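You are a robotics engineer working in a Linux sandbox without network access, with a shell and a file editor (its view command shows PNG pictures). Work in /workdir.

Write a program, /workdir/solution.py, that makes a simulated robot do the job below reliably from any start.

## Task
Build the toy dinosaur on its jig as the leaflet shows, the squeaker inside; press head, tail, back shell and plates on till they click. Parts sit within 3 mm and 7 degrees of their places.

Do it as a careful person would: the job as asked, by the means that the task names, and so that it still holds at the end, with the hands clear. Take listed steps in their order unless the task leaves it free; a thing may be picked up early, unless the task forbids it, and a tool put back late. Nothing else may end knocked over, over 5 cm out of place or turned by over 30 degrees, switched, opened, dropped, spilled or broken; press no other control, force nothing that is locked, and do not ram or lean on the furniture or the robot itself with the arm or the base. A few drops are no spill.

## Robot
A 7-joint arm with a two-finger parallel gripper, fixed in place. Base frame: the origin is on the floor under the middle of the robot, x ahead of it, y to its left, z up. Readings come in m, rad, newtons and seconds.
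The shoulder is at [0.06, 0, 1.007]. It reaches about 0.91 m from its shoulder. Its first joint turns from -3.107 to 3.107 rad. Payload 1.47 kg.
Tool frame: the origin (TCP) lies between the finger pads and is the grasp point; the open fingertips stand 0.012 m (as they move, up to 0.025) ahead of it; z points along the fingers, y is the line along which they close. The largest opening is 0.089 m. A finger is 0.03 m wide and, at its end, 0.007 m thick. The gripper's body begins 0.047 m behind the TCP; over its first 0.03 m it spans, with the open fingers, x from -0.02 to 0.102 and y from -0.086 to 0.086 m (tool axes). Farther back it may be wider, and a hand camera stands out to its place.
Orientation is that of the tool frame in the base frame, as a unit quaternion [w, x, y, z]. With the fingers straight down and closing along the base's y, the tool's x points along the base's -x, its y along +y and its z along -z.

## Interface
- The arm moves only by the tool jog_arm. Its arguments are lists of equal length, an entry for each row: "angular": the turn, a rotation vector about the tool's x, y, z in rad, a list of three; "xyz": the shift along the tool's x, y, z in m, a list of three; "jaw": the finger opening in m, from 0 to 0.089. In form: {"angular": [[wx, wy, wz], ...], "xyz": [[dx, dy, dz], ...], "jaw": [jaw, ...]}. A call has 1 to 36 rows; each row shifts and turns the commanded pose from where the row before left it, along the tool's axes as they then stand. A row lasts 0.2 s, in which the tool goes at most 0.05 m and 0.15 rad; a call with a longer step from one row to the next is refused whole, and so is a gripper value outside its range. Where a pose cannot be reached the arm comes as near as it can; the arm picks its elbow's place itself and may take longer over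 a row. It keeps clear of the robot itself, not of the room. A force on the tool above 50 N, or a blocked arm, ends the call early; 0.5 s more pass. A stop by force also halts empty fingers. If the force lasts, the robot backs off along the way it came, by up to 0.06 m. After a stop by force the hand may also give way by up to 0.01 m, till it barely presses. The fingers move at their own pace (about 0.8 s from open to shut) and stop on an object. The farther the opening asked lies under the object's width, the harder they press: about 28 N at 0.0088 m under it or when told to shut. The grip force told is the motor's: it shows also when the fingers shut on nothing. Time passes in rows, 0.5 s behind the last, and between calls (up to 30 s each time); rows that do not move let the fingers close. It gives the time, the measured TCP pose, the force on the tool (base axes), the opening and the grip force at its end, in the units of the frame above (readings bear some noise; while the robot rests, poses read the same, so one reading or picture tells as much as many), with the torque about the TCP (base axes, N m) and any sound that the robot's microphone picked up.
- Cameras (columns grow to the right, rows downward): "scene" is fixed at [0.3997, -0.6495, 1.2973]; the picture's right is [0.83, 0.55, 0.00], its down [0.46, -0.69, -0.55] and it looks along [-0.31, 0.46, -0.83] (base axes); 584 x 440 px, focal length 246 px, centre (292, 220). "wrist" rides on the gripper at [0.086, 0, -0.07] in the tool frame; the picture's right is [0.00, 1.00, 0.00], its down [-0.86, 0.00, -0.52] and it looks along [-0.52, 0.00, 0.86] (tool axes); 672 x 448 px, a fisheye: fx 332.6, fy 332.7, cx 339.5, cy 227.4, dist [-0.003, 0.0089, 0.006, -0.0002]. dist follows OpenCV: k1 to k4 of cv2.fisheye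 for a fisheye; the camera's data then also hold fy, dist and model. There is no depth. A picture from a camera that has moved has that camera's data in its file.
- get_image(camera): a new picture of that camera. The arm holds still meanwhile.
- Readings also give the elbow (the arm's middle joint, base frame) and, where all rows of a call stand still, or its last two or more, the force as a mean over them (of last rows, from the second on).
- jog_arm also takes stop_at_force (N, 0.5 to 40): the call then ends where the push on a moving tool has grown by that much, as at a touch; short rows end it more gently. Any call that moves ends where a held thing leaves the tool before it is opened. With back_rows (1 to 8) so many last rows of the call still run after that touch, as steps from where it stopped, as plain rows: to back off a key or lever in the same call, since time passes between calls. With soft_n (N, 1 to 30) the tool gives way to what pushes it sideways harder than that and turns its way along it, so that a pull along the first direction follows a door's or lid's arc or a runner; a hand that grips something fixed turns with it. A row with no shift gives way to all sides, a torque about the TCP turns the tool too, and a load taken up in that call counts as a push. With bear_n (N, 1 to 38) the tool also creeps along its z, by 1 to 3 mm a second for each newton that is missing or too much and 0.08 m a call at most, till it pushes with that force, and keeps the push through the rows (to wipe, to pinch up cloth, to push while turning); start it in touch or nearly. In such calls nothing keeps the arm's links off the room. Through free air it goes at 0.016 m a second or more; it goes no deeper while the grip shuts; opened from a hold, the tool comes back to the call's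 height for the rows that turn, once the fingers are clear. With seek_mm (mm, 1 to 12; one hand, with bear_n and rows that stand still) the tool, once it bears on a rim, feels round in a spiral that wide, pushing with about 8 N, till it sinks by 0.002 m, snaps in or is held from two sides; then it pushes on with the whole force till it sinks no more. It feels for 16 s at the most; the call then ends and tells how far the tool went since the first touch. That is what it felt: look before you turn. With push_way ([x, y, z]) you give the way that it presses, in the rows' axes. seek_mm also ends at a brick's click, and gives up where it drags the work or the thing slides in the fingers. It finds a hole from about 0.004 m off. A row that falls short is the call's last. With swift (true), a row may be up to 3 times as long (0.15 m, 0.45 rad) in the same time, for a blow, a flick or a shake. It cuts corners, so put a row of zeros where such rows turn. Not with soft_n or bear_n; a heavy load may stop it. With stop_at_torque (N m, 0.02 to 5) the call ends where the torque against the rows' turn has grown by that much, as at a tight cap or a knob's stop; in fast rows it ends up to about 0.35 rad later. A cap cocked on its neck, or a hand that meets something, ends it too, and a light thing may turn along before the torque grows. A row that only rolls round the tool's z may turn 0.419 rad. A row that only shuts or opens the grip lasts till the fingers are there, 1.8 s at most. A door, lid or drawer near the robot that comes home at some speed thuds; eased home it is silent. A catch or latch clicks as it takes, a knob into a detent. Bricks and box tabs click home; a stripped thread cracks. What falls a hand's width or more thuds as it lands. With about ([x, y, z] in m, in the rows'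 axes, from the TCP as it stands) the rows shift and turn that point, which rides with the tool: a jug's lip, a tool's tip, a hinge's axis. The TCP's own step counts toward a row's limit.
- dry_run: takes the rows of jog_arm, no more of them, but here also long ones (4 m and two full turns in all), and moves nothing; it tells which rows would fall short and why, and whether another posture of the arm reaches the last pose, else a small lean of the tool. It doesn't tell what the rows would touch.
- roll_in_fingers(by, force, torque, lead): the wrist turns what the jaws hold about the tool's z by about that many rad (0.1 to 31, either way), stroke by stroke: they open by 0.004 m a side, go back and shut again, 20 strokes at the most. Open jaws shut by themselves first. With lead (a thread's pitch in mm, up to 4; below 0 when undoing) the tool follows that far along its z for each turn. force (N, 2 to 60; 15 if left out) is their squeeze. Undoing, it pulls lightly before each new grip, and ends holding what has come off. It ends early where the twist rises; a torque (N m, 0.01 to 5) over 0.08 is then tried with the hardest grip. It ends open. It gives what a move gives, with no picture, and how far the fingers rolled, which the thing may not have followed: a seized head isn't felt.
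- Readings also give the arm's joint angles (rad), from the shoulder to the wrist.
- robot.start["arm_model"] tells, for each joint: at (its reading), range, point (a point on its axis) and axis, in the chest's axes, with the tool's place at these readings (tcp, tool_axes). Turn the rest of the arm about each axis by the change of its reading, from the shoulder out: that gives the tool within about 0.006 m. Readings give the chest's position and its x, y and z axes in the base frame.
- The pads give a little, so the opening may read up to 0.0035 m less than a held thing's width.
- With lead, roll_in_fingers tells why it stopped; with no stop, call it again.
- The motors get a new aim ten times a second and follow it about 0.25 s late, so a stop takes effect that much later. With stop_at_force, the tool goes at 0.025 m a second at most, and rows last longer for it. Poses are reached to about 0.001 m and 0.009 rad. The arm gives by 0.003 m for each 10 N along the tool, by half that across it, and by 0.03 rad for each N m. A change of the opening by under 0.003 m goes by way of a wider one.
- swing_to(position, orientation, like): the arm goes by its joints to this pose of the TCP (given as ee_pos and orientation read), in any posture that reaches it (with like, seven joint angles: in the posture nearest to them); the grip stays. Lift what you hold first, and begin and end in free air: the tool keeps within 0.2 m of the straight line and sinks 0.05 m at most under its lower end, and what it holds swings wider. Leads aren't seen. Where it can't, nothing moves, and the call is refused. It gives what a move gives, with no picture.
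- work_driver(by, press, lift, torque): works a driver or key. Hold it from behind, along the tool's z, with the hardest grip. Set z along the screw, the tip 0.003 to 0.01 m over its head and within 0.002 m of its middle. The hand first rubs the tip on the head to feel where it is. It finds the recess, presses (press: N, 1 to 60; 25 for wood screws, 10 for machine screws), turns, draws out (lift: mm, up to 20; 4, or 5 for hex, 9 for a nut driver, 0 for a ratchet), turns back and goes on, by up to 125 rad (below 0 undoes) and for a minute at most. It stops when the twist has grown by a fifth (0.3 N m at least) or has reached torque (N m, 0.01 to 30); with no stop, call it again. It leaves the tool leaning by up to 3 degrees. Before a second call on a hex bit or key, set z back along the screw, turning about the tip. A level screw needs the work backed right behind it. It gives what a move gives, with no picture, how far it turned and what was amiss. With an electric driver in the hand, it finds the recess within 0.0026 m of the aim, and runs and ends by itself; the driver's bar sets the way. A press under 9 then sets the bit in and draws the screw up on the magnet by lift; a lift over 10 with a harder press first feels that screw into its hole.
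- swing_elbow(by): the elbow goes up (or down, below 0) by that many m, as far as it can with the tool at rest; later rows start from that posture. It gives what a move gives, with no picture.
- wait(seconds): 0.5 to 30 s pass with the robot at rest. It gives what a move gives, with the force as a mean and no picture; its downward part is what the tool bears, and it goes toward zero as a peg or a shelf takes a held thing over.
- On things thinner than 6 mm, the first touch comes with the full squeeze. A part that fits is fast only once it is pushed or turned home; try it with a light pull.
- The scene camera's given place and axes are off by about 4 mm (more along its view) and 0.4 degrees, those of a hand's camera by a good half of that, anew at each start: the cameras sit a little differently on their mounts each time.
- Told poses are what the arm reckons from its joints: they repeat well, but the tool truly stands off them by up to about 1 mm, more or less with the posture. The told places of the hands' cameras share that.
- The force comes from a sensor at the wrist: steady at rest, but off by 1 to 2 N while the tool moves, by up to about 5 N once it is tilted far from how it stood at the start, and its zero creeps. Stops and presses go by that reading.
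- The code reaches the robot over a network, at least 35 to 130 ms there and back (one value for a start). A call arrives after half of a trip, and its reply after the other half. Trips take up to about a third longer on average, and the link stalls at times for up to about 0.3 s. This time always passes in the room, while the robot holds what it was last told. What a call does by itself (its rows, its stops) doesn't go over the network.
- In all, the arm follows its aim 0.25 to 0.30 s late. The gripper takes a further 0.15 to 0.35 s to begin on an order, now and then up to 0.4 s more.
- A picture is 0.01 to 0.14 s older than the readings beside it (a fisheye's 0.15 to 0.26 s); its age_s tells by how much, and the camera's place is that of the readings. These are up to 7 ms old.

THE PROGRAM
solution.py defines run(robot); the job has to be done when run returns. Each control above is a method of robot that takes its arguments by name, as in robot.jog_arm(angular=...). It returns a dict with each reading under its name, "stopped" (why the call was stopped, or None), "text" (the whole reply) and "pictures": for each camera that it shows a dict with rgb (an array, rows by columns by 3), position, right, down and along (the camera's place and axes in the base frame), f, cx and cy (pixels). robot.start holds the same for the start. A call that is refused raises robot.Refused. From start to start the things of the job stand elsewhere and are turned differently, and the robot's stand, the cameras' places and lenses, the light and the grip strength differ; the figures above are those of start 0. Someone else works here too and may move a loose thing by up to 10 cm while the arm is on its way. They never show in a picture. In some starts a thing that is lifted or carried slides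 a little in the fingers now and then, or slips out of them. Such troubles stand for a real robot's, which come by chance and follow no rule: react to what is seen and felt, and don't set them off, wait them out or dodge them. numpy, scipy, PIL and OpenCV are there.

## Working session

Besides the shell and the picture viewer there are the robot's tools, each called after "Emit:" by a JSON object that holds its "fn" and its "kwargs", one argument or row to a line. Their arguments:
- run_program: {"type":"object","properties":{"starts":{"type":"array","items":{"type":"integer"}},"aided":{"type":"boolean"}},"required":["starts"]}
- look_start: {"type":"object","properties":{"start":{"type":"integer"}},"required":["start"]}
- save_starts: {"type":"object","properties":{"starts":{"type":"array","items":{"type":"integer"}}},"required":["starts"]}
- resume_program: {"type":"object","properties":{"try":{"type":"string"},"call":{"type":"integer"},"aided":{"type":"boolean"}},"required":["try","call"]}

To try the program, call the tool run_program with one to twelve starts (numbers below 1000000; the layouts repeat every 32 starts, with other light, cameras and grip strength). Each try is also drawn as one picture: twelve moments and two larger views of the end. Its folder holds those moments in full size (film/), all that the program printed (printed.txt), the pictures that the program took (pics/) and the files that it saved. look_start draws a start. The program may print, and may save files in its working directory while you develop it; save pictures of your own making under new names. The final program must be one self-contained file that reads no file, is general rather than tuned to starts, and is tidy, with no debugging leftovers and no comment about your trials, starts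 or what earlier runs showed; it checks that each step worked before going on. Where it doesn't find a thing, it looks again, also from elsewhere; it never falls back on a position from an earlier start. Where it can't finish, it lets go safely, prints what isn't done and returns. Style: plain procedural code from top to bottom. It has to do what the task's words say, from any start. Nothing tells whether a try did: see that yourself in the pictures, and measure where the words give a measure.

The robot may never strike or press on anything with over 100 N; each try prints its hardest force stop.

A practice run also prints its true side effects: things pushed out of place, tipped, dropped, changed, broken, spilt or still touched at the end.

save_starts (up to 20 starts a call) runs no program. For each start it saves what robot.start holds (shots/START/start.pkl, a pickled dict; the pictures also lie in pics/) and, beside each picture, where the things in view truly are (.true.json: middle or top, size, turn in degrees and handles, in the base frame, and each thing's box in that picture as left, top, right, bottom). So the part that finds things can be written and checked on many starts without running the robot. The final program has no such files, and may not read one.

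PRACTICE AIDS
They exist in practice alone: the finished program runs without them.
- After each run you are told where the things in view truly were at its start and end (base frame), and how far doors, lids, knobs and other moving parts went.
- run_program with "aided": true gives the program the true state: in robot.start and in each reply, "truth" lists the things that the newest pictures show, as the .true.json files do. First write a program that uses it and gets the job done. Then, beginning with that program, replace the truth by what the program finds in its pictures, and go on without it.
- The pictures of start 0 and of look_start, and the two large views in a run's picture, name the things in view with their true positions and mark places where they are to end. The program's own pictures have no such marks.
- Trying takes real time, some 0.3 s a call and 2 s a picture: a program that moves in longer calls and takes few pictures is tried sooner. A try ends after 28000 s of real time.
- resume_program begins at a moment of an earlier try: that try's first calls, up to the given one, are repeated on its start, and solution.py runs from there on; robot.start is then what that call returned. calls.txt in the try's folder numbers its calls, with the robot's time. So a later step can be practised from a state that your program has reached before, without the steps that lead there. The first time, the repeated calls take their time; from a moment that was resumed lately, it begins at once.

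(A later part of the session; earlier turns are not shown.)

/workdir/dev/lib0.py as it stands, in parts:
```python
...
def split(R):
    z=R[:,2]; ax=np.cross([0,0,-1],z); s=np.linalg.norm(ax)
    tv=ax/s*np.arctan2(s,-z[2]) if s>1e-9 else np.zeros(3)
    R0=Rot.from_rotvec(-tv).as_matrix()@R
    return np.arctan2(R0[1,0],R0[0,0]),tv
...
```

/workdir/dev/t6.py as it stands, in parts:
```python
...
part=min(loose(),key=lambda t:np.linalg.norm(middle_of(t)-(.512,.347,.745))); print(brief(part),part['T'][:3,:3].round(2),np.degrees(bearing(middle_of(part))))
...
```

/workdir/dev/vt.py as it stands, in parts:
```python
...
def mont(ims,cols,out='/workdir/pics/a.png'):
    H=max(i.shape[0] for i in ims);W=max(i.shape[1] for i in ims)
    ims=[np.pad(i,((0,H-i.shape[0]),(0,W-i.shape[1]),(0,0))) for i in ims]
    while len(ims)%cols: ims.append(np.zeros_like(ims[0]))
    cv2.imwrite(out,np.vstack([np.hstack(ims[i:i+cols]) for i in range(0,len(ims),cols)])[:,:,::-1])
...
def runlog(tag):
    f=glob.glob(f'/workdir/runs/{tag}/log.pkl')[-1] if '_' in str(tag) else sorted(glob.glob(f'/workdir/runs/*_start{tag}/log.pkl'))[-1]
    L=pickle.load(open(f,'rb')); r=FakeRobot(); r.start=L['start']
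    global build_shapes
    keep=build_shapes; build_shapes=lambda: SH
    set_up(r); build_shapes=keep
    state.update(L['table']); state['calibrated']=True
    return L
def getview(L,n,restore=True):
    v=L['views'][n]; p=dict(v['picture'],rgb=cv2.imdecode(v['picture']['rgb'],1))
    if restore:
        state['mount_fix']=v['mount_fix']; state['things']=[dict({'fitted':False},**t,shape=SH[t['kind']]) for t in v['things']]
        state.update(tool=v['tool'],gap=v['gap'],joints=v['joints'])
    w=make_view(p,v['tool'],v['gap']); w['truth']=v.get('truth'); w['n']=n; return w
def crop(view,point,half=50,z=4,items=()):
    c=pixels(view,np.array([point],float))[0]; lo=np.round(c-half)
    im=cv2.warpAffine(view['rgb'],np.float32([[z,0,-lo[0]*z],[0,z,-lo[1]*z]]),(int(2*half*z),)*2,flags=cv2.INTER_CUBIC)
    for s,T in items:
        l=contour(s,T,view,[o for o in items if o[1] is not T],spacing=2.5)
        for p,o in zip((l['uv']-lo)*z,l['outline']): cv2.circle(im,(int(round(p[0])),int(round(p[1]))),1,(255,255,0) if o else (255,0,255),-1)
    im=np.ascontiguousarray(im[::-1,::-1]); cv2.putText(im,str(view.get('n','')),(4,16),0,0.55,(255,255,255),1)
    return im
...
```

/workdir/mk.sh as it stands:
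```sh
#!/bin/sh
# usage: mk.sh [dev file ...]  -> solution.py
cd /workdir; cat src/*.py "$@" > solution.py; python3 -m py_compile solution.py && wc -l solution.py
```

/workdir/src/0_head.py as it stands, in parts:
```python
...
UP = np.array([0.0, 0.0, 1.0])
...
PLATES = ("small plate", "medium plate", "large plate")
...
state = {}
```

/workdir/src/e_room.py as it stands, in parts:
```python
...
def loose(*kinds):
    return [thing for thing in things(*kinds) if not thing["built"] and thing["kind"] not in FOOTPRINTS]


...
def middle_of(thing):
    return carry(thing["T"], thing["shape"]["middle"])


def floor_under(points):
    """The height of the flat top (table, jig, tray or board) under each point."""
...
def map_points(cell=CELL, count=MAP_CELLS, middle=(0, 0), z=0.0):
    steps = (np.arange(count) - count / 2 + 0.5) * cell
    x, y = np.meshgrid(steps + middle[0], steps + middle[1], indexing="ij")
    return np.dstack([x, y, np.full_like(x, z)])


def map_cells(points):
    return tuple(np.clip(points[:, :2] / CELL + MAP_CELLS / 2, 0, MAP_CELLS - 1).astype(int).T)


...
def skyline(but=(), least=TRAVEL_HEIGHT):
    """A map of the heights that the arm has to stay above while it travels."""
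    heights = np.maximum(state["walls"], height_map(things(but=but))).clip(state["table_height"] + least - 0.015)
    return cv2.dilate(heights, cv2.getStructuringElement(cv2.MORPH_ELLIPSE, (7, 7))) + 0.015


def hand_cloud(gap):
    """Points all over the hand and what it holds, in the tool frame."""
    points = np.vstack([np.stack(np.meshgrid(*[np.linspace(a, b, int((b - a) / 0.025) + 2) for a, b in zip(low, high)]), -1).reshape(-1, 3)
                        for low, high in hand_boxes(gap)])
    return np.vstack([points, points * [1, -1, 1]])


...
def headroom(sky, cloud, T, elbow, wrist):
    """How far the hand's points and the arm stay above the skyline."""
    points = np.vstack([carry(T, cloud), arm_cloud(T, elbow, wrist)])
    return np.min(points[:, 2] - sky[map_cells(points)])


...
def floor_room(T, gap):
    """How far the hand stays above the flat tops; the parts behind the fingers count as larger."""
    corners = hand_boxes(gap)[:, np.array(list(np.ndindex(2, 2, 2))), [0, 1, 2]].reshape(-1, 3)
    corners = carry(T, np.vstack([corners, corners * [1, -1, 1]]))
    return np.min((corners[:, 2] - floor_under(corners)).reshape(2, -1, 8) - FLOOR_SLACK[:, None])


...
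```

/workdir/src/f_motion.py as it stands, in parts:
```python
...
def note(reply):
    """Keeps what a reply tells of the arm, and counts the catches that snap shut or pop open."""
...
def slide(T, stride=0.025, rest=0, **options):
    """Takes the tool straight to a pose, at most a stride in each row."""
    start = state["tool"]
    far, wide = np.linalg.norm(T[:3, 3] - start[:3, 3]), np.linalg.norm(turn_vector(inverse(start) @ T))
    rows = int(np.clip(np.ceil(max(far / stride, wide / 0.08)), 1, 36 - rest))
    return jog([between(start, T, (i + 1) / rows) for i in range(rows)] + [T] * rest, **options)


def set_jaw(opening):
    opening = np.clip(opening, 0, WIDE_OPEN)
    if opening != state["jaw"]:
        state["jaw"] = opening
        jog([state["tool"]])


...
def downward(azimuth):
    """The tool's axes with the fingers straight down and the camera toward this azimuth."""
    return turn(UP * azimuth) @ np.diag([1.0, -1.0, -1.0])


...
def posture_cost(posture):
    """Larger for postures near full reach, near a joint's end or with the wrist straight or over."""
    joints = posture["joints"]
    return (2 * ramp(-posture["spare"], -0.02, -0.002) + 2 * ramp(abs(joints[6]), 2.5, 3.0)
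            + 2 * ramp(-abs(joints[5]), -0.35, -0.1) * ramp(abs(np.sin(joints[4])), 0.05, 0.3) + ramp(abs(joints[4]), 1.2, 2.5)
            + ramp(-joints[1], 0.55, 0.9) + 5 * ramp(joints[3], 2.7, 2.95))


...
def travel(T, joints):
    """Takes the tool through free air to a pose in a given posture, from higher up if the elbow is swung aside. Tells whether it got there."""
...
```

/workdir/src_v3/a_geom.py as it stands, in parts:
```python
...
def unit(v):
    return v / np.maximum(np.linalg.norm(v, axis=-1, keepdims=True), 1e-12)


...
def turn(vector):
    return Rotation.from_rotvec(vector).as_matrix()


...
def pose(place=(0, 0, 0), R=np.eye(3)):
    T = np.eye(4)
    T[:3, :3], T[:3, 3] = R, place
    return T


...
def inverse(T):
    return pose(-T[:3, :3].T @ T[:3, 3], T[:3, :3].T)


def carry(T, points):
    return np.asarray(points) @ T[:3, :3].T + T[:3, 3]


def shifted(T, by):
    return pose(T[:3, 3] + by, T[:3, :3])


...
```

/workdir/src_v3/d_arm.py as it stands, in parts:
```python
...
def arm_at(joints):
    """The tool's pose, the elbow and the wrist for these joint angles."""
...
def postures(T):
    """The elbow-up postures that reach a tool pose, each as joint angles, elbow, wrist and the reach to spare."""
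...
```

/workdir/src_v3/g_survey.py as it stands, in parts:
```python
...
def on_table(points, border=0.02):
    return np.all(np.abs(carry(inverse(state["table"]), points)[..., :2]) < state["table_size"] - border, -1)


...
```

```bash
cd /workdir && f(){ sed -n "/^$2s/,/^$3s/p" runs/032_start$1/trace.txt | grep -v "sits\|inspect" | sed 's/  */ /g; s/\[ /[/g' | cut -c1-160; }; grep -B4 "pick_up False" runs/032_start238/trace.txt runs/032_start243/trace.txt | grep "plan_step\|come_down\|pick_up\|stayed" | sed 's/  */ /g; s/\[ /[/g' | cut -c6-150; for s in 243 254; do echo == $s; grep -B6 -A14 "pop" runs/032_start$s/trace.txt | grep -v "sits\|inspect" | sed 's/  */ /g; s/\[ /[/g' | cut -c1-160; done; echo; grep -B4 -A8 "pop" runs/030_start200/trace.txt | grep -v "sits\|inspect" | sed 's/  */ /g; s/\[ /[/g' | cut -c1-160
cat > dev/t15.py <<'E'
exec(open('/workdir/dev/t8.py').read().split("if __name__")[0])
for tag,n in (('032_start226',96),('032_start226',101),('032_start246',154)):
    L=runlog(tag); v=getview(L,n); T,el,wr=arm_at(state['joints']); part=min(loose(*PLATES),key=lambda t:np.linalg.norm(middle_of(t)-T[:3,3]))
    print(tag,n,state['joints'].round(2),'tcp',T[:3,3].round(3),'z',T[:3,2].round(2),'x',T[:3,0].round(2),'wrist',wr.round(3),'part',middle_of(part).round(3),'axis',part['T'][:3,2].round(2))
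E
OMP_NUM_THREADS=1 python3 dev/t15.py; ls runs/032_start226/film
```

```text
032_start238/trace.txt-829s c550 v111 plan_step medium plate STAGE-lying c18.9(p0.9 q0.2) y2.5 s0 d2 t0/0 m7
032_start238/trace.txt:854s c561 v112 pick_up False gap 0.0/19.2
032_start238/trace.txt-881s c581 v118 plan_step medium plate STAGE-slot c14.5(p4.5 q1.2) y2.5 s-12 d2 t60/30 m5
032_start238/trace.txt-898s c588 v119 has_stayed True [-0.5 0.3 -0.8]
032_start238/trace.txt-902s c590 v119 come_down FAILED at 43.4
032_start238/trace.txt:904s c592 v119 pick_up False gap -1.0/19.2
032_start243/trace.txt-949s c655 v133 plan_step medium plate STAGE-lying c20.6(p2.5 q0.3) y2.5 s0 d2 t0/0 m7
032_start243/trace.txt-970s c662 v134 come_down floor 0.0 miss [-0.9 -0.1 0. ]
032_start243/trace.txt:975s c666 v134 pick_up False gap 0.0/19.2
== 243
1259s c860 v170 plan_step small plate c2.9(p2.0 q0.1) y0 s-8 d5 t15/15 m7
1275s c870 v171 pick_up True gap 10.1/10.0
1280s c874 v172 aim hand q0.59 [0.3 -0.3 -1.2] [0.1 0.3 0.3] truth [-0.3 -0. 0.2] L0 goal [-0.2 -0.5 -0. ]
1285s c878 v173 aim hand q0.66 [0.5 -0.2 -0.5] [0.7 -0.4 1.3] truth [-0.8 0.5 1. ] L0 goal [-0. -0.8 0.1]
1291s c885 v174 aim hand q0.70 [0.3 -0.1 -0.3] [-0. -0.3 0.5] truth [-0.5 1.3 1.3] L1 goal [-0.3 -1.1 0.4]
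1294s c887 v174 HEARD pop
1298s c892 v175 aim hand q0.71 [-0. -0.1 -0.5] [-0.1 -0.1 -0. ] truth [-0.3 1.2 2.1] L1 goal [-0.4 -1.2 0.4]
1301s c894 v175 HEARD snap
1301s c894 v175 set_in ok short 2.7 F[-0.2, 0.3, 0.1] 3N:3.5 5N:1.8 3N:2.5 5N:0.1 3N:12.8
1314s c903 v175 press small plate False 3N:11.4 6N:-0.1
1336s c922 v179 press small plate False 3N:10.1 6N:0.1
1340s c925 v179 HEARD snap
1341s c926 v179 press medium plate True 3N:11.0
== 254
948s c635 v125 plan_step medium plate c12.9(p3.0 q5.7) y0 s-6 d3 t48/90 m5
968s c647 v126 pick_up True gap 10.0/10.0
1002s c657 v127 aim hand q0.58 [-2.8 0. -0.9] [-0. 0.3 -0.4] truth [0.3 -0.2 -3. ] L0 goal [-0.2 -0.6 -0.1]
1006s c661 v128 aim hand q0.69 [0.2 -0. -0.8] [0.1 -0.8 -0.8] truth [-0.2 -0.4 -1.9] L0 goal [-0.4 -0.7 -0.2]
1013s c668 v129 aim hand q0.63 [0.3 -0.1 -0.4] [-0.1 0.1 0. ] truth [-0. -1.5 -1.9] L1 goal [0.1 -0.6 0. ]
1020s c675 v130 aim hand q0.64 [0.4 -0.2 -0.2] [0.7 0. 0.3] truth [-0.5 -1. -2. ] L1 goal [0.2 -0.5 -0.2]
1023s c677 v130 HEARD pop
1027s c682 v131 aim hand q0.65 [0.1 -0.1 -0.2] [0.1 0.1 0.4] truth [-0.4 -1.2 -1.3] L1 goal [-0. 0.7 0.3]
1034s c689 v132 aim hand q0.67 [0.1 0. -0.1] [0.1 -0.1 0. ] truth [-0.6 -1.5 -0.9] L1 goal [0.2 0.5 0.3]
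1041s c696 v133 aim hand q0.63 [-0. 0. -0.2] [-0.3 0. 0.2] truth [-0.6 -2.1 -2. ] L1 goal [0.1 0.1 0.4]
1048s c703 v134 aim hand q0.67 [0. 0.1 0.1] [0.3 -0.5 -0.1] truth [-0.6 -1.5 -1.1] L1 goal [0.1 0. 0.2]
1052s c706 v134 HEARD snap
1052s c706 v134 set_in ok short 12.5 F[0.0, -2.7, 2.2] 3N:2.3 5N:2.5 3N:2.5 5N:1.0 3N:2.2 5N:0.8 3N:1.8 5N:0.5 3N:1.7 5N:1.7 3N:2.2 5N:3.4 3N:2.4 5N:0.6
1067s c716 v134 press medium plate False 3N:21.8!
1128s c744 v143 plan_step medium plate STAGE-slot c7.7(p1.3 q0.3) y0 s10 d3 t61/15 m7
1160s c754 v144 pick_up True gap 10.0/10.0
1166s c759 v145 aim hand q0.71 [0.1 -0.1 -0.1] [0.1 0.8 -0.3] truth [-0. -1.8 0.4] L0 goal [-1.7 0.4 0.2]

833s c552 v107 aim hand q0.66 [0.1 0.2 -0.1] [-0.2 -0. -0.3] truth [0.2 1.7 2. ] L6 goal [0.3 -0.7 0.3]
840s c559 v108 aim hand q0.62 [0.9 -0.2 -1.2] [-0.3 -0.4 0.2] truth [-0.5 2.4 3.5] L7 goal [0.2 -0.5 0.3]
847s c566 v109 aim hand q0.58 [0.8 -0.1 -0.8] [0. 0.1 0.6] truth [-0.2 3.5 4.2] L6 goal [0.3 -0.5 0.2]
853s c573 v110 aim hand q0.59 [0.6 -0.1 -0.5] [0.1 -0.2 -0.3] truth [-0.8 3.1 4.7] L6 goal [0.2 -0.6 0.3]
856s c575 v110 HEARD pop
860s c580 v111 aim hand q0.57 [-0.9 0. 1.1] [1.2 -0.2 0.1] truth [-0.2 3.2 4. ] L7 goal [0.2 -0.9 0.5]
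867s c587 v112 aim hand q0.63 [-0.1 0. 0.3] [0.3 -0.1 0.1] truth [-0.6 2.8 3.8] L6 goal [0.2 -0.6 0.4]
874s c594 v113 aim hand q0.67 [-0.2 -0.1 -0.2] [-0.4 -0.2 0. ] truth [-1.1 2.7 3.2] L6 goal [-0.1 -0.8 0.4]
881s c601 v114 aim hand q0.63 [0.8 0. -0.4] [-0.2 0.7 0.3] truth [-0.8 3.6 3.7] L6 goal [0.2 -0.7 0.4]
887s c608 v115 aim hand q0.58 [-0.4 -0.1 -0.6] [0.7 -0.2 0. ] truth [-0.5 3. 4.3] L6 goal [0.1 -1. 0.5]
892s c612 v115 set_in FAILED short 16.2 F[-0.4, 0.6, 0.4] 3N:5.2 5N:0.1 3N:3.9 5N:0.1 3N:4.4 5N:0.0 3N:2.1 5N:0.0 3N:1.3 5N:0.1 3N:1.5 5N:0.2 3N:2.8 5N:0.0 3N:2
892s c612 v115 deliver FAILED gap 9.9
898s c618 v117 aim hand q0.51 [0. 0.3 2. ] [0.4 0.4 0.2] truth [1.5 2.8 3. ] L6 goal [0. 0. 0.]
032_start226 96 [-1.08  0.38 -0.04  2.44  1.01  1.49 -2.87] tcp [ 0.347 -0.138  0.824] z [ 0.55  0.79 -0.26] x [0.15 0.21 0.97] wrist [ 0.206 -0.307  0.959] part [ 0.36  -0.12   0.745] axis [-0.57 -0.82 -0.  ]
032_start226 101 [-1.08  0.43 -0.01  2.35  0.84  1.55 -2.86] tcp [ 0.333 -0.129  0.824] z [ 0.37  0.89 -0.26] x [0.1  0.24 0.97] wrist [ 0.229 -0.323  0.958] part [ 0.342 -0.109  0.745] axis [-0.56 -0.83 -0.  ]
032_start246 154 [-0.76  0.62  0.01  2.    0.9   1.62 -2.72] tcp [ 0.449 -0.093  0.823] z [ 0.13  0.96 -0.26] x [0.04 0.26 0.97] wrist [ 0.389 -0.307  0.954] part [ 0.452 -0.073  0.745] axis [-0.13 -0.99 -0.  ]
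00_0s.png
01_37s.png
02_92s.png
03_135s.png
04_169s.png
05_234s.png
06_293s.png
07_405s.png
08_505s.png
09_696s.png
10_818s.png
11_923s.png
```

```bash
cd /workdir && python3 -c "
import cv2,numpy as np
a=cv2.imread('runs/032_start226/film/09_696s.png'); print(a.shape)
cv2.imwrite('pics/a.png',cv2.resize(a[:, :584],None,fx=1.7,fy=1.7,interpolation=cv2.INTER_CUBIC))"
```

```text
(400, 640, 3)
```

View /workdir/pics/a.png

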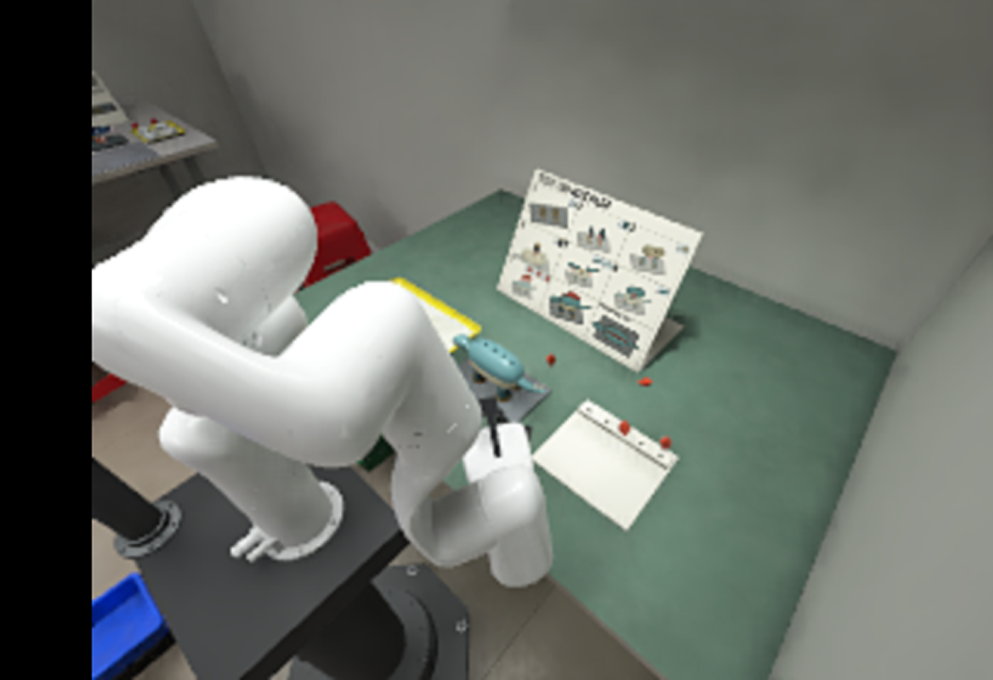

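```bash
cd /workdir && cat > dev/under.py <<'E'


def build():
    part=loose('small plate','medium plate')[0]; heights=skyline(least=0.015)
    set_jaw(0.03)
    for tilt in (50,60,66,72,78,84,90):
        best=None
        for spot in map_points(0.04,24,state['table'][:2,3],state['table_height']).reshape(-1,3):
            if not on_table(spot,0.06) or not 0.4<np.linalg.norm((spot-state['shoulder'])[:2])<0.75: continue
            for yaw in np.radians(np.arange(0,360,30)):
                R=turn(UP*yaw)@turn([0,-np.radians(tilt),0])@downward(0); T=pose(spot+UP*0.02,R)
                pts=carry(T,hand_cloud(0.03))
                if not np.all(on_table(pts,0.01)) or heights[map_cells(pts)].max()>state['table_height']+0.016 or floor_under(pts).max()>state['table_height']: continue
                for p in postures(shifted(T,UP*0.08)):
                    c=posture_cost(p)+0.2*np.abs(p['joints']-state['joints']).max()+20*max(0,0.06-(p['wrist'][2]-carry(T,[0,0,-0.247])[2]-0.08))
                    if headroom(skyline(),hand_cloud(0.03),shifted(T,UP*0.08),p['elbow'],p['wrist'])>0 and (not best or c<best[0]): best=(c,T,p)
        if best and travel(shifted(best[1],UP*0.08),best[2]['joints']):
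            a=note(state['robot'].wait(seconds=0.5))
            slide(shifted(state['tool'],-UP*0.1),stride=0.003,stop_at_force=6); b=note(state['robot'].wait(seconds=0.5))
            F=np.subtract(b['force'],a['force']); M=np.subtract(b['wrist_torque'],a['wrist_torque']); r=np.cross(F,M)/(F@F)
            T=state['tool']; lever=r@unit(T[:3,2]*[1,1,0])
            print(tilt,'tcp h %.1f model room %.1f'%((T[2,3]-state['table_height'])*1000,floor_room(T,0.03)*1000),'F',F.round(1),'lever along %.0f across %.0f'%(lever*1000,r@T[:3,1]*1000),np.round(state['joints'],1).tolist())
            slide(shifted(state['tool'],UP*0.06))
        else: print(tilt,'none')
E
./mk.sh dev/trace.py dev/under.py
cat > dev/t15.py <<'E'
exec(open('/workdir/dev/t8.py').read().split("if __name__")[0])
ims=[]
for tag,n in (('032_start238',111),('032_start243',133),('030_start200',108),('032_start243',173)):
    L=runlog(tag); v=getview(L,n); part=min(loose(*PLATES),key=lambda t:np.linalg.norm(middle_of(t)-state['tool'][:3,3]) if 'in_hand' not in t or n in(111,133) else -1)
    if n in(108,173):
        part=[t for t in loose(*PLATES) if 'in_hand' in t][-1]; T=state['tool']@part['in_hand']; print(part['kind'])
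    else: T=part['T']
    ims.append(crop(v,carry(T,part['shape']['middle']),60 if n in(108,173) else 60,3,[(part['shape'],T)]))
    print(tag,(inverse(state['tool'])@T).round(3)[:3].tolist())
mont(ims,4)
E
OMP_NUM_THREADS=1 python3 dev/t15.py
```

```text
2330 solution.py
032_start238 [[0.0, -0.005, -1.0, 0.02], [-1.0, 0.004, -0.0, 0.0], [0.004, 1.0, -0.005, 0.083]]
032_start243 [[0.002, 0.002, -1.0, 0.02], [1.0, -0.002, 0.002, 0.0], [-0.002, -1.0, -0.002, 0.083]]
medium plate
030_start200 [[0.988, 0.003, 0.154, -0.008], [0.001, -1.0, 0.011, -0.0], [0.155, -0.011, -0.988, 0.036]]
small plate
032_start243 [[0.966, 0.028, -0.257, -0.003], [0.031, -1.0, 0.007, -0.001], [-0.257, -0.014, -0.966, 0.035]]
```

View /workdir/pics/a.png

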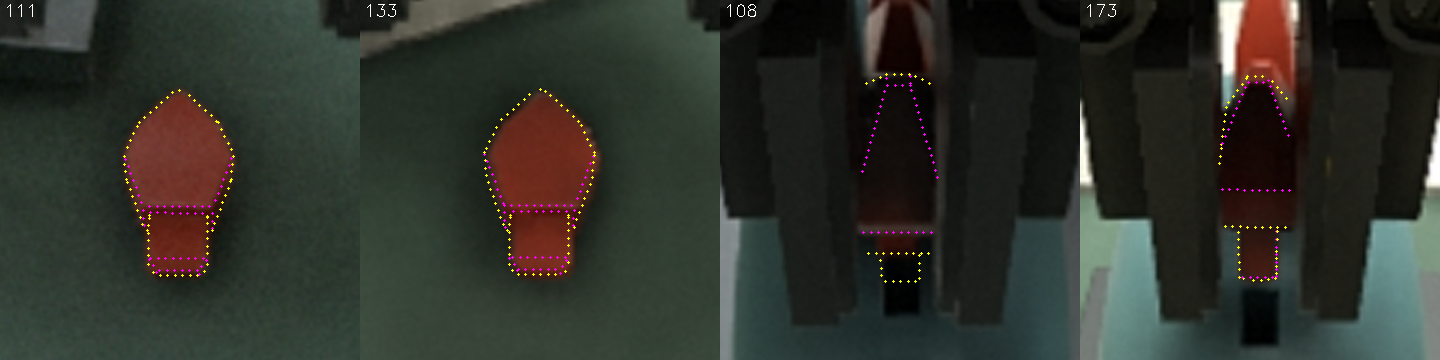

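Emit:
{"fn": "run_program", "kwargs": {
  "starts": [236],
  "aided": true
}}

```text
start 236: the program ran to its end; ended at 119 s after 46 calls; force stops 0; side effects: none; picture: runs/033_start236/film.png
truly, at the start (base frame, m): figure jig middle [0.46, -0.145, 0.75], turned -90.0 degrees; cream belly shell middle [0.313, 0.175, 0.759], turned 78.0 degrees; dinosaur leg middle [0.544, -0.316, 0.76], turned -120.0 degrees; dinosaur leg middle [0.337, -0.137, 0.754], turned -136.0 degrees; dinosaur leg middle [0.603, -0.276, 0.754], turned -61.0 degrees; dinosaur leg middle [0.416, -0.412, 0.76], turned -79.0 degrees; black squeaker middle [0.636, -0.399, 0.752], turned 87.0 degrees; dinosaur head middle [0.321, -0.078, 0.755], turned 9.0 degrees; dinosaur tail middle [0.636, 0.15, 0.755], turned -102.0 degrees; teal back shell middle [0.486, 0.256, 0.765], turned -157.0 degrees; small red back plate middle [0.621, -0.211, 0.754], turned -127.0 degrees; medium red back plate middle [0.554, -0.259, 0.758], turned -92.0 degrees; large red back plate middle [0.518, -0.405, 0.769], turned -90.0 degrees; medium red back plate middle [0.474, -0.46, 0.764], turned 38.0 degrees; small red back plate middle [0.501, -0.588, 0.754], turned 142.0 degrees; tray of dinosaur shells middle [0.472, 0.154, 0.747], turned -88.0 degrees
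truly, at the end (base frame, m): figure jig middle [0.46, -0.145, 0.75], turned -90.0 degrees; cream belly shell middle [0.313, 0.175, 0.759], turned 78.0 degrees; dinosaur leg middle [0.544, -0.316, 0.76], turned -120.0 degrees; dinosaur leg middle [0.337, -0.137, 0.754], turned -136.0 degrees; dinosaur leg middle [0.603, -0.276, 0.754], turned -61.0 degrees; dinosaur leg middle [0.416, -0.412, 0.76], turned -79.0 degrees; black squeaker middle [0.636, -0.399, 0.752], turned 87.0 degrees; dinosaur head middle [0.321, -0.078, 0.755], turned 9.0 degrees; dinosaur tail middle [0.636, 0.15, 0.755], turned -102.0 degrees; teal back shell middle [0.486, 0.256, 0.765], turned -157.0 degrees; small red back plate middle [0.621, -0.211, 0.754], turned -127.0 degrees; medium red back plate middle [0.554, -0.259, 0.758], turned -92.0 degrees; large red back plate middle [0.518, -0.405, 0.769], turned -90.0 degrees; medium red back plate middle [0.474, -0.46, 0.764], turned 38.0 degrees; small red back plate middle [0.501, -0.588, 0.754], turned 142.0 degrees; tray of dinosaur shells middle [0.472, 0.154, 0.747], turned -88.0 degrees
50 tcp h 27.3 model room 0.1 F [-0.4  0.3 -0.1] lever along -89 across -65 [0.2, 1.2, 0.0, 1.0, 1.0, 1.0, -1.9]
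60 tcp h 25.5 model room 0.3 F [0.  0.1 0.5] lever along -64 across 74 [0.5, 1.3, -0.1, 0.8, -1.1, 1.2, 2.0]
66 none
72 none
78 none
84 none
90 none
Not done, not in place: leg, leg, leg, leg, belly, squeaker, head, tail, back, small plate, medium plate, large plate, medium plate, small plate
```

```bash
cd /workdir && cp -r src src_v4 && wc -l src/*.py && cat mk.sh && cat src/0_head.py src/d_arm.py src/e_room.py
```

```text
   101 src/0_head.py
    59 src/a_geom.py
   180 src/b_shapes.py
   286 src/c_vision.py
    69 src/d_arm.py
   150 src/e_room.py
   194 src/f_motion.py
   150 src/g_survey.py
   263 src/h_parts.py
   280 src/i_plan.py
   221 src/j_handle.py
   271 src/z_run.py
  2224 total
#!/bin/sh
# usage: mk.sh [dev file ...]  -> solution.py
cd /workdir; cat src/*.py "$@" > solution.py; python3 -m py_compile solution.py && wc -l solution.py
"""Builds the toy dinosaur on its jig: legs, belly shell, squeaker, head, tail, back shell and five plates.

Everything is found with the wrist camera, by fitting the parts' shapes to the edges in its pictures. Each part is
gripped in a way that suits both where it lies and where it goes, is measured again in the hand, is set in by feel,
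and is checked by sight (and by its click) before the next one is fetched.
"""
import cv2
import numpy as np
from scipy import ndimage
from scipy.spatial import ConvexHull, cKDTree
from scipy.spatial.transform import Rotation

MM = 0.001
UP = np.array([0.0, 0.0, 1.0])

# The toy, in mm. On the jig and on the shells x points to the head.
LEG_SPOTS = ((34.4, 15.7), (34.4, -15.7), (-34.4, 19.2), (-34.4, -19.2))
POST_X = 36.3
# The places in the leaflet's order: the step, the part, what bears it, and its x, y, z and turn (degrees) on that.
PLACES = ([(0, "leg", "jig", x, y, 14.4, 0) for x, y in LEG_SPOTS]
          + [(1, "belly", "jig", 0, 0, 32.9, 0), (2, "squeaker", "belly", 0, 0, 22, 0), (3, "head", "belly", POST_X, 0, 22, 0),
             (3, "tail", "belly", -POST_X, 0, 22, 180), (4, "back", "belly", 0, 0, 31, 0)]
          + [(5, size + " plate", "back", x, 0, z, 0) for size, x, z in (
              ("small", -44.3, 28.7), ("medium", -23.1, 32), ("large", 0, 32.8), ("medium", 23.1, 32), ("small", 44.3, 28.7))])
COVERED_BY = {"leg": "belly", "belly": "back", "squeaker": "back", "head": "back", "tail": "back"}
RAIL_Y = 58.2
RAIL_SLOTS = (("medium plate", -76.1, 5.45), ("small plate", -38.05, 4.45), ("large plate", 0, 6.45),
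              ("small plate", 38.05, 4.45), ("medium plate", 76.1, 5.45))
FLAT_TOPS = {"jig": [(95, 55, 0, 14)], "tray": [(148, 88, 0, 4)], "board": [(100, 85, 0, 6), (95.2, 11.1, RAIL_Y, 18)]}
# What tells one end from the other (red arrow, hole, orange top): its place and radius, and how it shows.
MARKS = {"jig": ((75.6, 0, 14.1), 6, "warmth"), "belly": ((22.0, 0, 22.2), 5.5, "warmth"),
         "leg": ((0, 0, 28), 7.5, "darkness"), "squeaker": ((0, 0, 25), 12, "warmth")}
MARK_CONTRAST = 0.25
USUAL_MAT = np.array([-0.23, -0.13, 4.86])
PLATES = ("small plate", "medium plate", "large plate")
PLATE_EDGE = 76.5
ROUND = ("leg", "squeaker")
ON_POSTS = ("head", "tail")
TWO_WAY = PLATES + ("back",)
# A small part also fits inside a big one's outline, so the big ones get a start.
SIZE_BONUS = {"back": 0.2, "head": 0.1, "tail": 0.09}
CLICKING = PLATES + ON_POSTS + ("back",)
# For each part: how far above its seat it meets the socket, how near to its seat it is surely in, and the height on
# its axis at which fingertips press on it (mm).
SOCKETS = {"leg": (6, 3.2, 28), "belly": (10, 4.5, 27), "squeaker": (5, 2.5, 25), "head": (14, 12, 15), "tail": (14, 12, 15),
           "back": (8, 3.8, 42.3), "small plate": (11, 6.5, 29), "medium plate": (11, 6.5, 36), "large plate": (11, 6.5, 43)}
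# Where a part meets a rim, it is tried this far aside (mm, along and across the camera's line).
FEELERS = ((0, 0), (1.3, 0), (-1.3, 0), (0, 1.3), (0, -1.3), (2.5, 0), (-2.5, 0), (1.5, 2), (-1.5, 2), (-1.5, -2), (1.5, -2))
PARTS_BY_COLOUR = {"teal": ("back", "head", "tail", "leg"), "red": PLATES, "black": ("squeaker",), "cream": ("belly",)}

# Grips: a cost, the closing line's turn about the part's z and x (degrees), the x and z of the pinch, the width there,
# and how far the fingertips may reach past the pinch, the best first (mm).
GRIPS = {
    "leg": [(0, 0, 0, 0, 20, 22.5, (8, 5, 3)), (4, 0, 90, 0, 14, 28, (5,)), (4, 0, 180, 0, 8, 23.8, (6, 4))],
    "squeaker": [(0, 0, 0, 0, 18, 25.8, (6, 4.5, 3)), (4, 0, 90, 0, 12.5, 25, (5,)), (4, 0, 180, 0, 7, 25.8, (6, 4))],
    "belly": [(0, 0, 0, 0, 33, 58.6, (9, 6, 3))] + [(4, 0, roll, 0, 29, 60, (7, 4)) for roll in (-20, -10, 10, 20)],
    "back": [(0, 0, 0, 0, 14, 59, (6, 4, 2))] + [(4, 0, roll, 0, 13, 60, (5, 3)) for roll in (-14, -8, 8, 14)],
    "head": [(0, 0, 0, 0, 11, 18.3, (5, 3, 1.5)), (3.5, 0, 0, 53, 14, 27, (9, 6, 3))]
            + [(4, 0, roll, 53, 14, 27.4, (6, 3)) for roll in (-20, -10, 10, 20)],
    "tail": [(0, 0, 0, 0, 11, 18.6, (5, 3, 1.5)), (3.5, 0, 0, 42, 8, 15, (5, 3))]
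            + [(4, 0, roll, 42, 8, 15.2, (3, 1.5)) for roll in (-10, 10)] + [(4, spin, 0, 0, 11, 18.8, (5, 3)) for spin in (-20, 20)],
    "small plate": [(0, 0, 0, 0, 17.6, 10, (5, 3.6, 2.5)), (2.5, 90, 0, 0, 17.6, 15.8, (4, 2.5)), (6, 0, 90, 0, 14.5, 29, (3,))],
    "medium plate": [(0, 0, 0, 0, 20.4, 10, (7, 5, 3)), (2.5, 90, 0, 0, 20.4, 19.2, (4, 2.5)), (6, 0, 90, 0, 18, 36, (3,))],
    "large plate": [(0, 0, 0, 0, 23.2, 10, (9, 6, 3)), (2.5, 90, 0, 0, 23.2, 22.2, (4, 2.5)), (6, 0, 90, 0, 21.5, 43, (3,))],
}
# Where along its x (mm) a long part that has rolled over is gripped; at the first of these it is rolled back.
WAISTS = {"head": (22, 53), "tail": (30, 45), "belly": (0, 33, -33), "back": (0, 33, -33)}
STROKE = 0.023
# Ways to touch a part with the shut fingertips: the hand's tilt (rad), and the spot along them (mm) that touches.
TOUCHES = ((0, 0), (0, 5), (0, -5), (0, 9), (0, -9), (0.3, -12), (0.3, -9), (0.55, -13), (0.8, -14))
# Where the fingers can't follow a part all the way in, they may let go higher: heights (mm) and their costs.
LET_GO = {"head": ((4.5, 0),), "tail": ((4.5, 0),), "leg": ((0, 0), (2, 1)), "squeaker": ((0, 0), (2, 1)),
          **{plate: ((0, 0), (2, 0.6), (4, 1.4)) for plate in PLATES}}
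LET_GO_ON_TABLE = ((0, 0), (5, 3), (12, 6))

# What the big things look like from above: a colour between an outer and an inner oblong (half sizes and y, in mm).
FOOTPRINTS = {"leaflet": [("pale", (208, 15, 15), (0, 0, 0)), ("mat", (235, 22, -5), (214, 50, 46))],
              "tray": [("yellow", (154, 94, 0), (142, 82, 0)), ("pale", (135, 75, 0), (0, 0, 0))],
              "board": [("pale", (98, 83, 0), (0, 0, 0)), ("mat", (115, 100, 0), (103, 88, 0))],
              "jig": [("pale", (93, 53, 0), (0, 0, 0)), ("mat", (110, 70, 0), (98, 58, 0))]}

# The robot.
UPPER_ARM, FOREARM, WRIST_OFFSET, HAND_LENGTH = 0.2977, 0.3512, 0.076, 0.247
UPPER_ARM_BEND, FOREARM_BEND = 0.1773, 0.2225
SHOULDER_HEIGHT = 0.267
WIDE_OPEN = 0.089
SEEN_BOXES = 6
HAND_SLACK = np.array([0, 0] + [3] * 10) * MM
FLOOR_SLACK = np.array([-0.4, 0] + [3] * 10) * MM
MOUNT_DOUBT = np.array([0.004, 0.004, 0.005, 0.008, 0.008, 0.008])
VIEW_DOUBT = np.array([0.3, 0.3, 1.2]) * MM

# Maps of the room.
CELL, MAP_CELLS = 0.005, 520
TRAVEL_HEIGHT = 0.06

MOST_FAILURES, MOST_MOVES = 8, 70

state = {}


# ---------------------------------------------------------------- the arm's and the hand's shape

def tip_reach(gap):
    """How far the fingertips stand ahead of the TCP at this opening."""
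    return np.sqrt(0.055 ** 2 - (gap / 2 - 0.009) ** 2) - 0.0297


def hand_boxes(gap, grow=0.0):
    """Boxes (lowest and highest corner, tool frame) round the half of the hand with y above 0."""
    y, z = gap / 2 / MM, tip_reach(gap) / MM
    boxes = np.array([
        [(-15, y, z - 40), (15, y + 7, z)],
        [(-11, y + 7, z - 42), (11, y + 14, z - 7)],
        [(-15, y + 2, z - 56), (15, y + 19, z - 38)],
        [(-11, y + 12, z - 70), (11, y + 35, z - 47)],
        [(-15, min(y + 2, y / 2 + 8), -60), (15, max(y + 14, 26), z - 50)],
        [(-20, -1, -77), (20, 52, -47)],
        [(-31, -1, -105), (31, 54, -77)],
        [(-39, -1, -150), (39, 54, -105)],
        [(-14, 40, -100), (14, y + 42, z - 55)],
        [(70, -1, -102), (114, 18, -60)],
        [(30, -1, -140), (100, 8, -85)],
        [(-47, -1, -300), (47, 58, -150)]]) * MM
    return boxes + grow * np.array([[-1], [1]])


def arm_at(joints):
    """The tool's pose, the elbow and the wrist for these joint angles."""
    model = state["arm"]
    T, places = pose(state["chest"]), []
    for angle, point, axis in zip(joints - model["at"], model["point"], model["axis"]):
        places.append(carry(T, point))
        R = turn(unit(axis) * angle)
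        T = T @ pose(point - R @ point, R)
    return T @ pose(model["tcp"], model["tool_axes"].T), places[3], places[5]


def postures(T):
    """The elbow-up postures that reach a tool pose, each as joint angles, elbow, wrist and the reach to spare."""
    x, y, z = T[:3, :3].T
    angles = np.arange(-3.05, 3.06, 0.1)

    def solve(roll):
        offset = np.cos(roll)[:, None] * x - np.sin(roll)[:, None] * y
        wrist = T[:3, 3] - HAND_LENGTH * z - WRIST_OFFSET * offset - state["shoulder"]
        span = np.linalg.norm(wrist, axis=1)
        rise, out = np.arcsin(wrist[:, 2] / span), unit(wrist * [1, 1, 0])
        upper = rise + np.arccos(np.clip((UPPER_ARM ** 2 + span ** 2 - FOREARM ** 2) / (2 * UPPER_ARM * span), -1, 1))
        fore = rise - np.arccos(np.clip((FOREARM ** 2 + span ** 2 - UPPER_ARM ** 2) / (2 * FOREARM * span), -1, 1)) - FOREARM_BEND
        return wrist, span, out, upper, fore, np.cos(fore)[:, None] * out + np.sin(fore)[:, None] * UP, offset

    *_, forearm, offset = solve(angles)
    skew = np.einsum("ij,ij->i", forearm, np.cross(z, offset))
    at = np.flatnonzero(skew[:-1] * skew[1:] < 0)
    rolls = angles[at] + 0.1 * skew[at] / (skew[at] - skew[at + 1])
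    found = []
    for roll, wrist, span, out, upper, fore, forearm, offset in zip(rolls, *solve(rolls)):
        level, hinge = np.cross(UP, out), np.cross(offset, z)
        lift = np.pi / 2 - upper - UPPER_ARM_BEND
        joints = np.array([np.arctan2(out[1], out[0]), lift, 0, np.pi / 2 - lift - fore,
                           np.arctan2(np.cross(level, hinge) @ forearm, level @ hinge),
                           np.arctan2(forearm @ offset, forearm @ z), roll])
        low, high = state["arm"]["range"].T
        if span < UPPER_ARM + FOREARM and np.all((joints > low + 0.05) & (joints < high - 0.05)):
            elbow = state["shoulder"] + UPPER_ARM * (np.cos(upper) * out + np.sin(upper) * UP)
            found.append({"joints": joints, "elbow": elbow, "wrist": wrist + state["shoulder"], "spare": UPPER_ARM + FOREARM - span})
    return found




# ---------------------------------------------------------------- the room: what is where, and what is free

def new_thing(kind, T, quality=1.0):
    return {"kind": kind, "shape": state["shapes"][kind], "T": T, "quality": quality, "built": False, "sure": False,
            "likeness": {kind: quality}, "fitted": False, "looks": 0, "failures": 0, "stops": ()}


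def things(*kinds, but=()):
    return [thing for thing in state["things"]
            if (not kinds or thing["kind"] in kinds) and not any(thing is other for other in but)]


def loose(*kinds):
    return [thing for thing in things(*kinds) if not thing["built"] and thing["kind"] not in FOOTPRINTS]


def toy():
    """The jig and all that is built on it."""
    return [thing for thing in things() if thing["built"] or thing["kind"] == "jig"]


def built():
    return [thing for thing in things() if thing["built"]]


def skin_of(thing):
    return carry(thing["T"], thing["shape"]["skin"])


def on_toy(part):
    """Whether a loose part touches one that is built in, or lies over the jig's rings."""
    rings = carry(things("jig")[0]["T"], [(x * MM, y * MM, 20 * MM) for x, y in LEG_SPOTS])
    skin = cKDTree(skin_of(part))
    return skin.query(rings)[0].min() < 16 * MM or any(skin.query(skin_of(thing))[0].min() < 3 * MM for thing in built())


def quality_of(thing):
    return thing["quality"]


def members(group):
    return [(thing["shape"], thing["T"]) for thing in group]


def middle_of(thing):
    return carry(thing["T"], thing["shape"]["middle"])


def floor_under(points):
    """The height of the flat top (table, jig, tray or board) under each point."""
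    heights = np.full(len(points), state["table_height"])
    for thing in things(*FLAT_TOPS):
        local = carry(inverse(thing["T"]), points) / MM
        for a, b, y, top in FLAT_TOPS[thing["kind"]]:
            inside = (np.abs(local[:, 0]) < a) & (np.abs(local[:, 1] - y) < b)
            heights[inside] = np.maximum(heights[inside], thing["T"][2, 3] + top * MM)
    return heights


def over_jig(points):
    a, b = FLAT_TOPS["jig"][0][:2]
    return np.all(np.abs(carry(inverse(things("jig")[0]["T"]), points)[..., :2]) < np.array([a, b]) * MM, -1)


def beyond_table(points):
    """How far each point lies past the table's far edge or its sides, where walls may stand."""
    local = carry(inverse(state["table"]), points)
    return np.maximum(local[:, 0] - state["table_size"][0], np.abs(local[:, 1]) - state["table_size"][1])


def map_points(cell=CELL, count=MAP_CELLS, middle=(0, 0), z=0.0):
    steps = (np.arange(count) - count / 2 + 0.5) * cell
    x, y = np.meshgrid(steps + middle[0], steps + middle[1], indexing="ij")
    return np.dstack([x, y, np.full_like(x, z)])


def map_cells(points):
    return tuple(np.clip(points[:, :2] / CELL + MAP_CELLS / 2, 0, MAP_CELLS - 1).astype(int).T)


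def height_map(group):
    heights = np.zeros((MAP_CELLS, MAP_CELLS), np.float32)
    for points in map(skin_of, group):
        np.maximum.at(heights, map_cells(points), points[:, 2].astype(np.float32))
    return heights


def skyline(but=(), least=TRAVEL_HEIGHT):
    """A map of the heights that the arm has to stay above while it travels."""
    heights = np.maximum(state["walls"], height_map(things(but=but))).clip(state["table_height"] + least - 0.015)
    return cv2.dilate(heights, cv2.getStructuringElement(cv2.MORPH_ELLIPSE, (7, 7))) + 0.015


def hand_cloud(gap):
    """Points all over the hand and what it holds, in the tool frame."""
    points = np.vstack([np.stack(np.meshgrid(*[np.linspace(a, b, int((b - a) / 0.025) + 2) for a, b in zip(low, high)]), -1).reshape(-1, 3)
                        for low, high in hand_boxes(gap)])
    return np.vstack([points, points * [1, -1, 1]])


def arm_cloud(T, elbow, wrist):
    """Points round the forearm and the wrist."""
    spine = np.vstack([np.linspace(elbow, wrist, 10), np.linspace(wrist, T[:3, 3] - HAND_LENGTH * T[:3, 2], 3)])
    rays = unit(np.array([(x, y, z) for x in (-1, 0, 1) for y in (-1, 0, 1) for z in (-1, 0)], float))
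    return (spine[:, None] + 0.065 * rays).reshape(-1, 3)


def headroom(sky, cloud, T, elbow, wrist):
    """How far the hand's points and the arm stay above the skyline."""
    points = np.vstack([carry(T, cloud), arm_cloud(T, elbow, wrist)])
    return np.min(points[:, 2] - sky[map_cells(points)])


def surroundings(point, but=()):
    """The surface points of all things near a point, each with the extra distance to keep from it."""
    clouds = [np.zeros((0, 4))]
    for thing in things(but=but):
        if thing["quality"] > 0.45 and np.linalg.norm(middle_of(thing) - point) < thing["shape"]["radius"] + 0.35:
            points, extra = skin_of(thing), 8 if thing["kind"] == "leaflet" else 1.5 * (thing["built"] and thing["kind"] in PLATES)
            clouds.append(np.column_stack([points, np.full(len(points), extra * MM)]))
    cloud = np.vstack(clouds)
    low = (cloud[:, 2] < point[2] - 0.06) | ((cloud[:, 2] < point[2]) & (np.linalg.norm(cloud[:, :3] - point, axis=1) > 0.2))
    return cloud[~low]


def box_distances(points, boxes):
    """Signed distances (boxes by points) of tool-frame points from the hand's boxes and their mirror images."""
    points = np.column_stack([points[:, 0], np.abs(points[:, 1]), points[:, 2]]).astype(np.float32)
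    outside = np.maximum(boxes[:, :1].astype(np.float32) - points, points - boxes[:, 1:].astype(np.float32))
    return np.linalg.norm(np.maximum(outside, 0), axis=2) + np.minimum(outside.max(2), 0)


def floor_room(T, gap):
    """How far the hand stays above the flat tops; the parts behind the fingers count as larger."""
    corners = hand_boxes(gap)[:, np.array(list(np.ndindex(2, 2, 2))), [0, 1, 2]].reshape(-1, 3)
    corners = carry(T, np.vstack([corners, corners * [1, -1, 1]]))
    return np.min((corners[:, 2] - floor_under(corners)).reshape(2, -1, 8) - FLOOR_SLACK[:, None])


def clearance(T, gap, cloud):
    """The least distance between the hand and its surroundings."""
    boxes, least, local = hand_boxes(gap), floor_room(T, gap), carry(inverse(T), cloud[:, :3])
    for group in (slice(0, 3), slice(3, None)):
        low, high = boxes[group, 0].min(0) - 0.015, boxes[group, 1].max(0) + 0.015
        near = np.all((local < high) & (local > [low[0], -high[1], low[2]]), 1)
        if near.any():
            least = min(least, np.min(box_distances(local[near], boxes[group]) - HAND_SLACK[group, None] - cloud[near, 3]))
    return least
```

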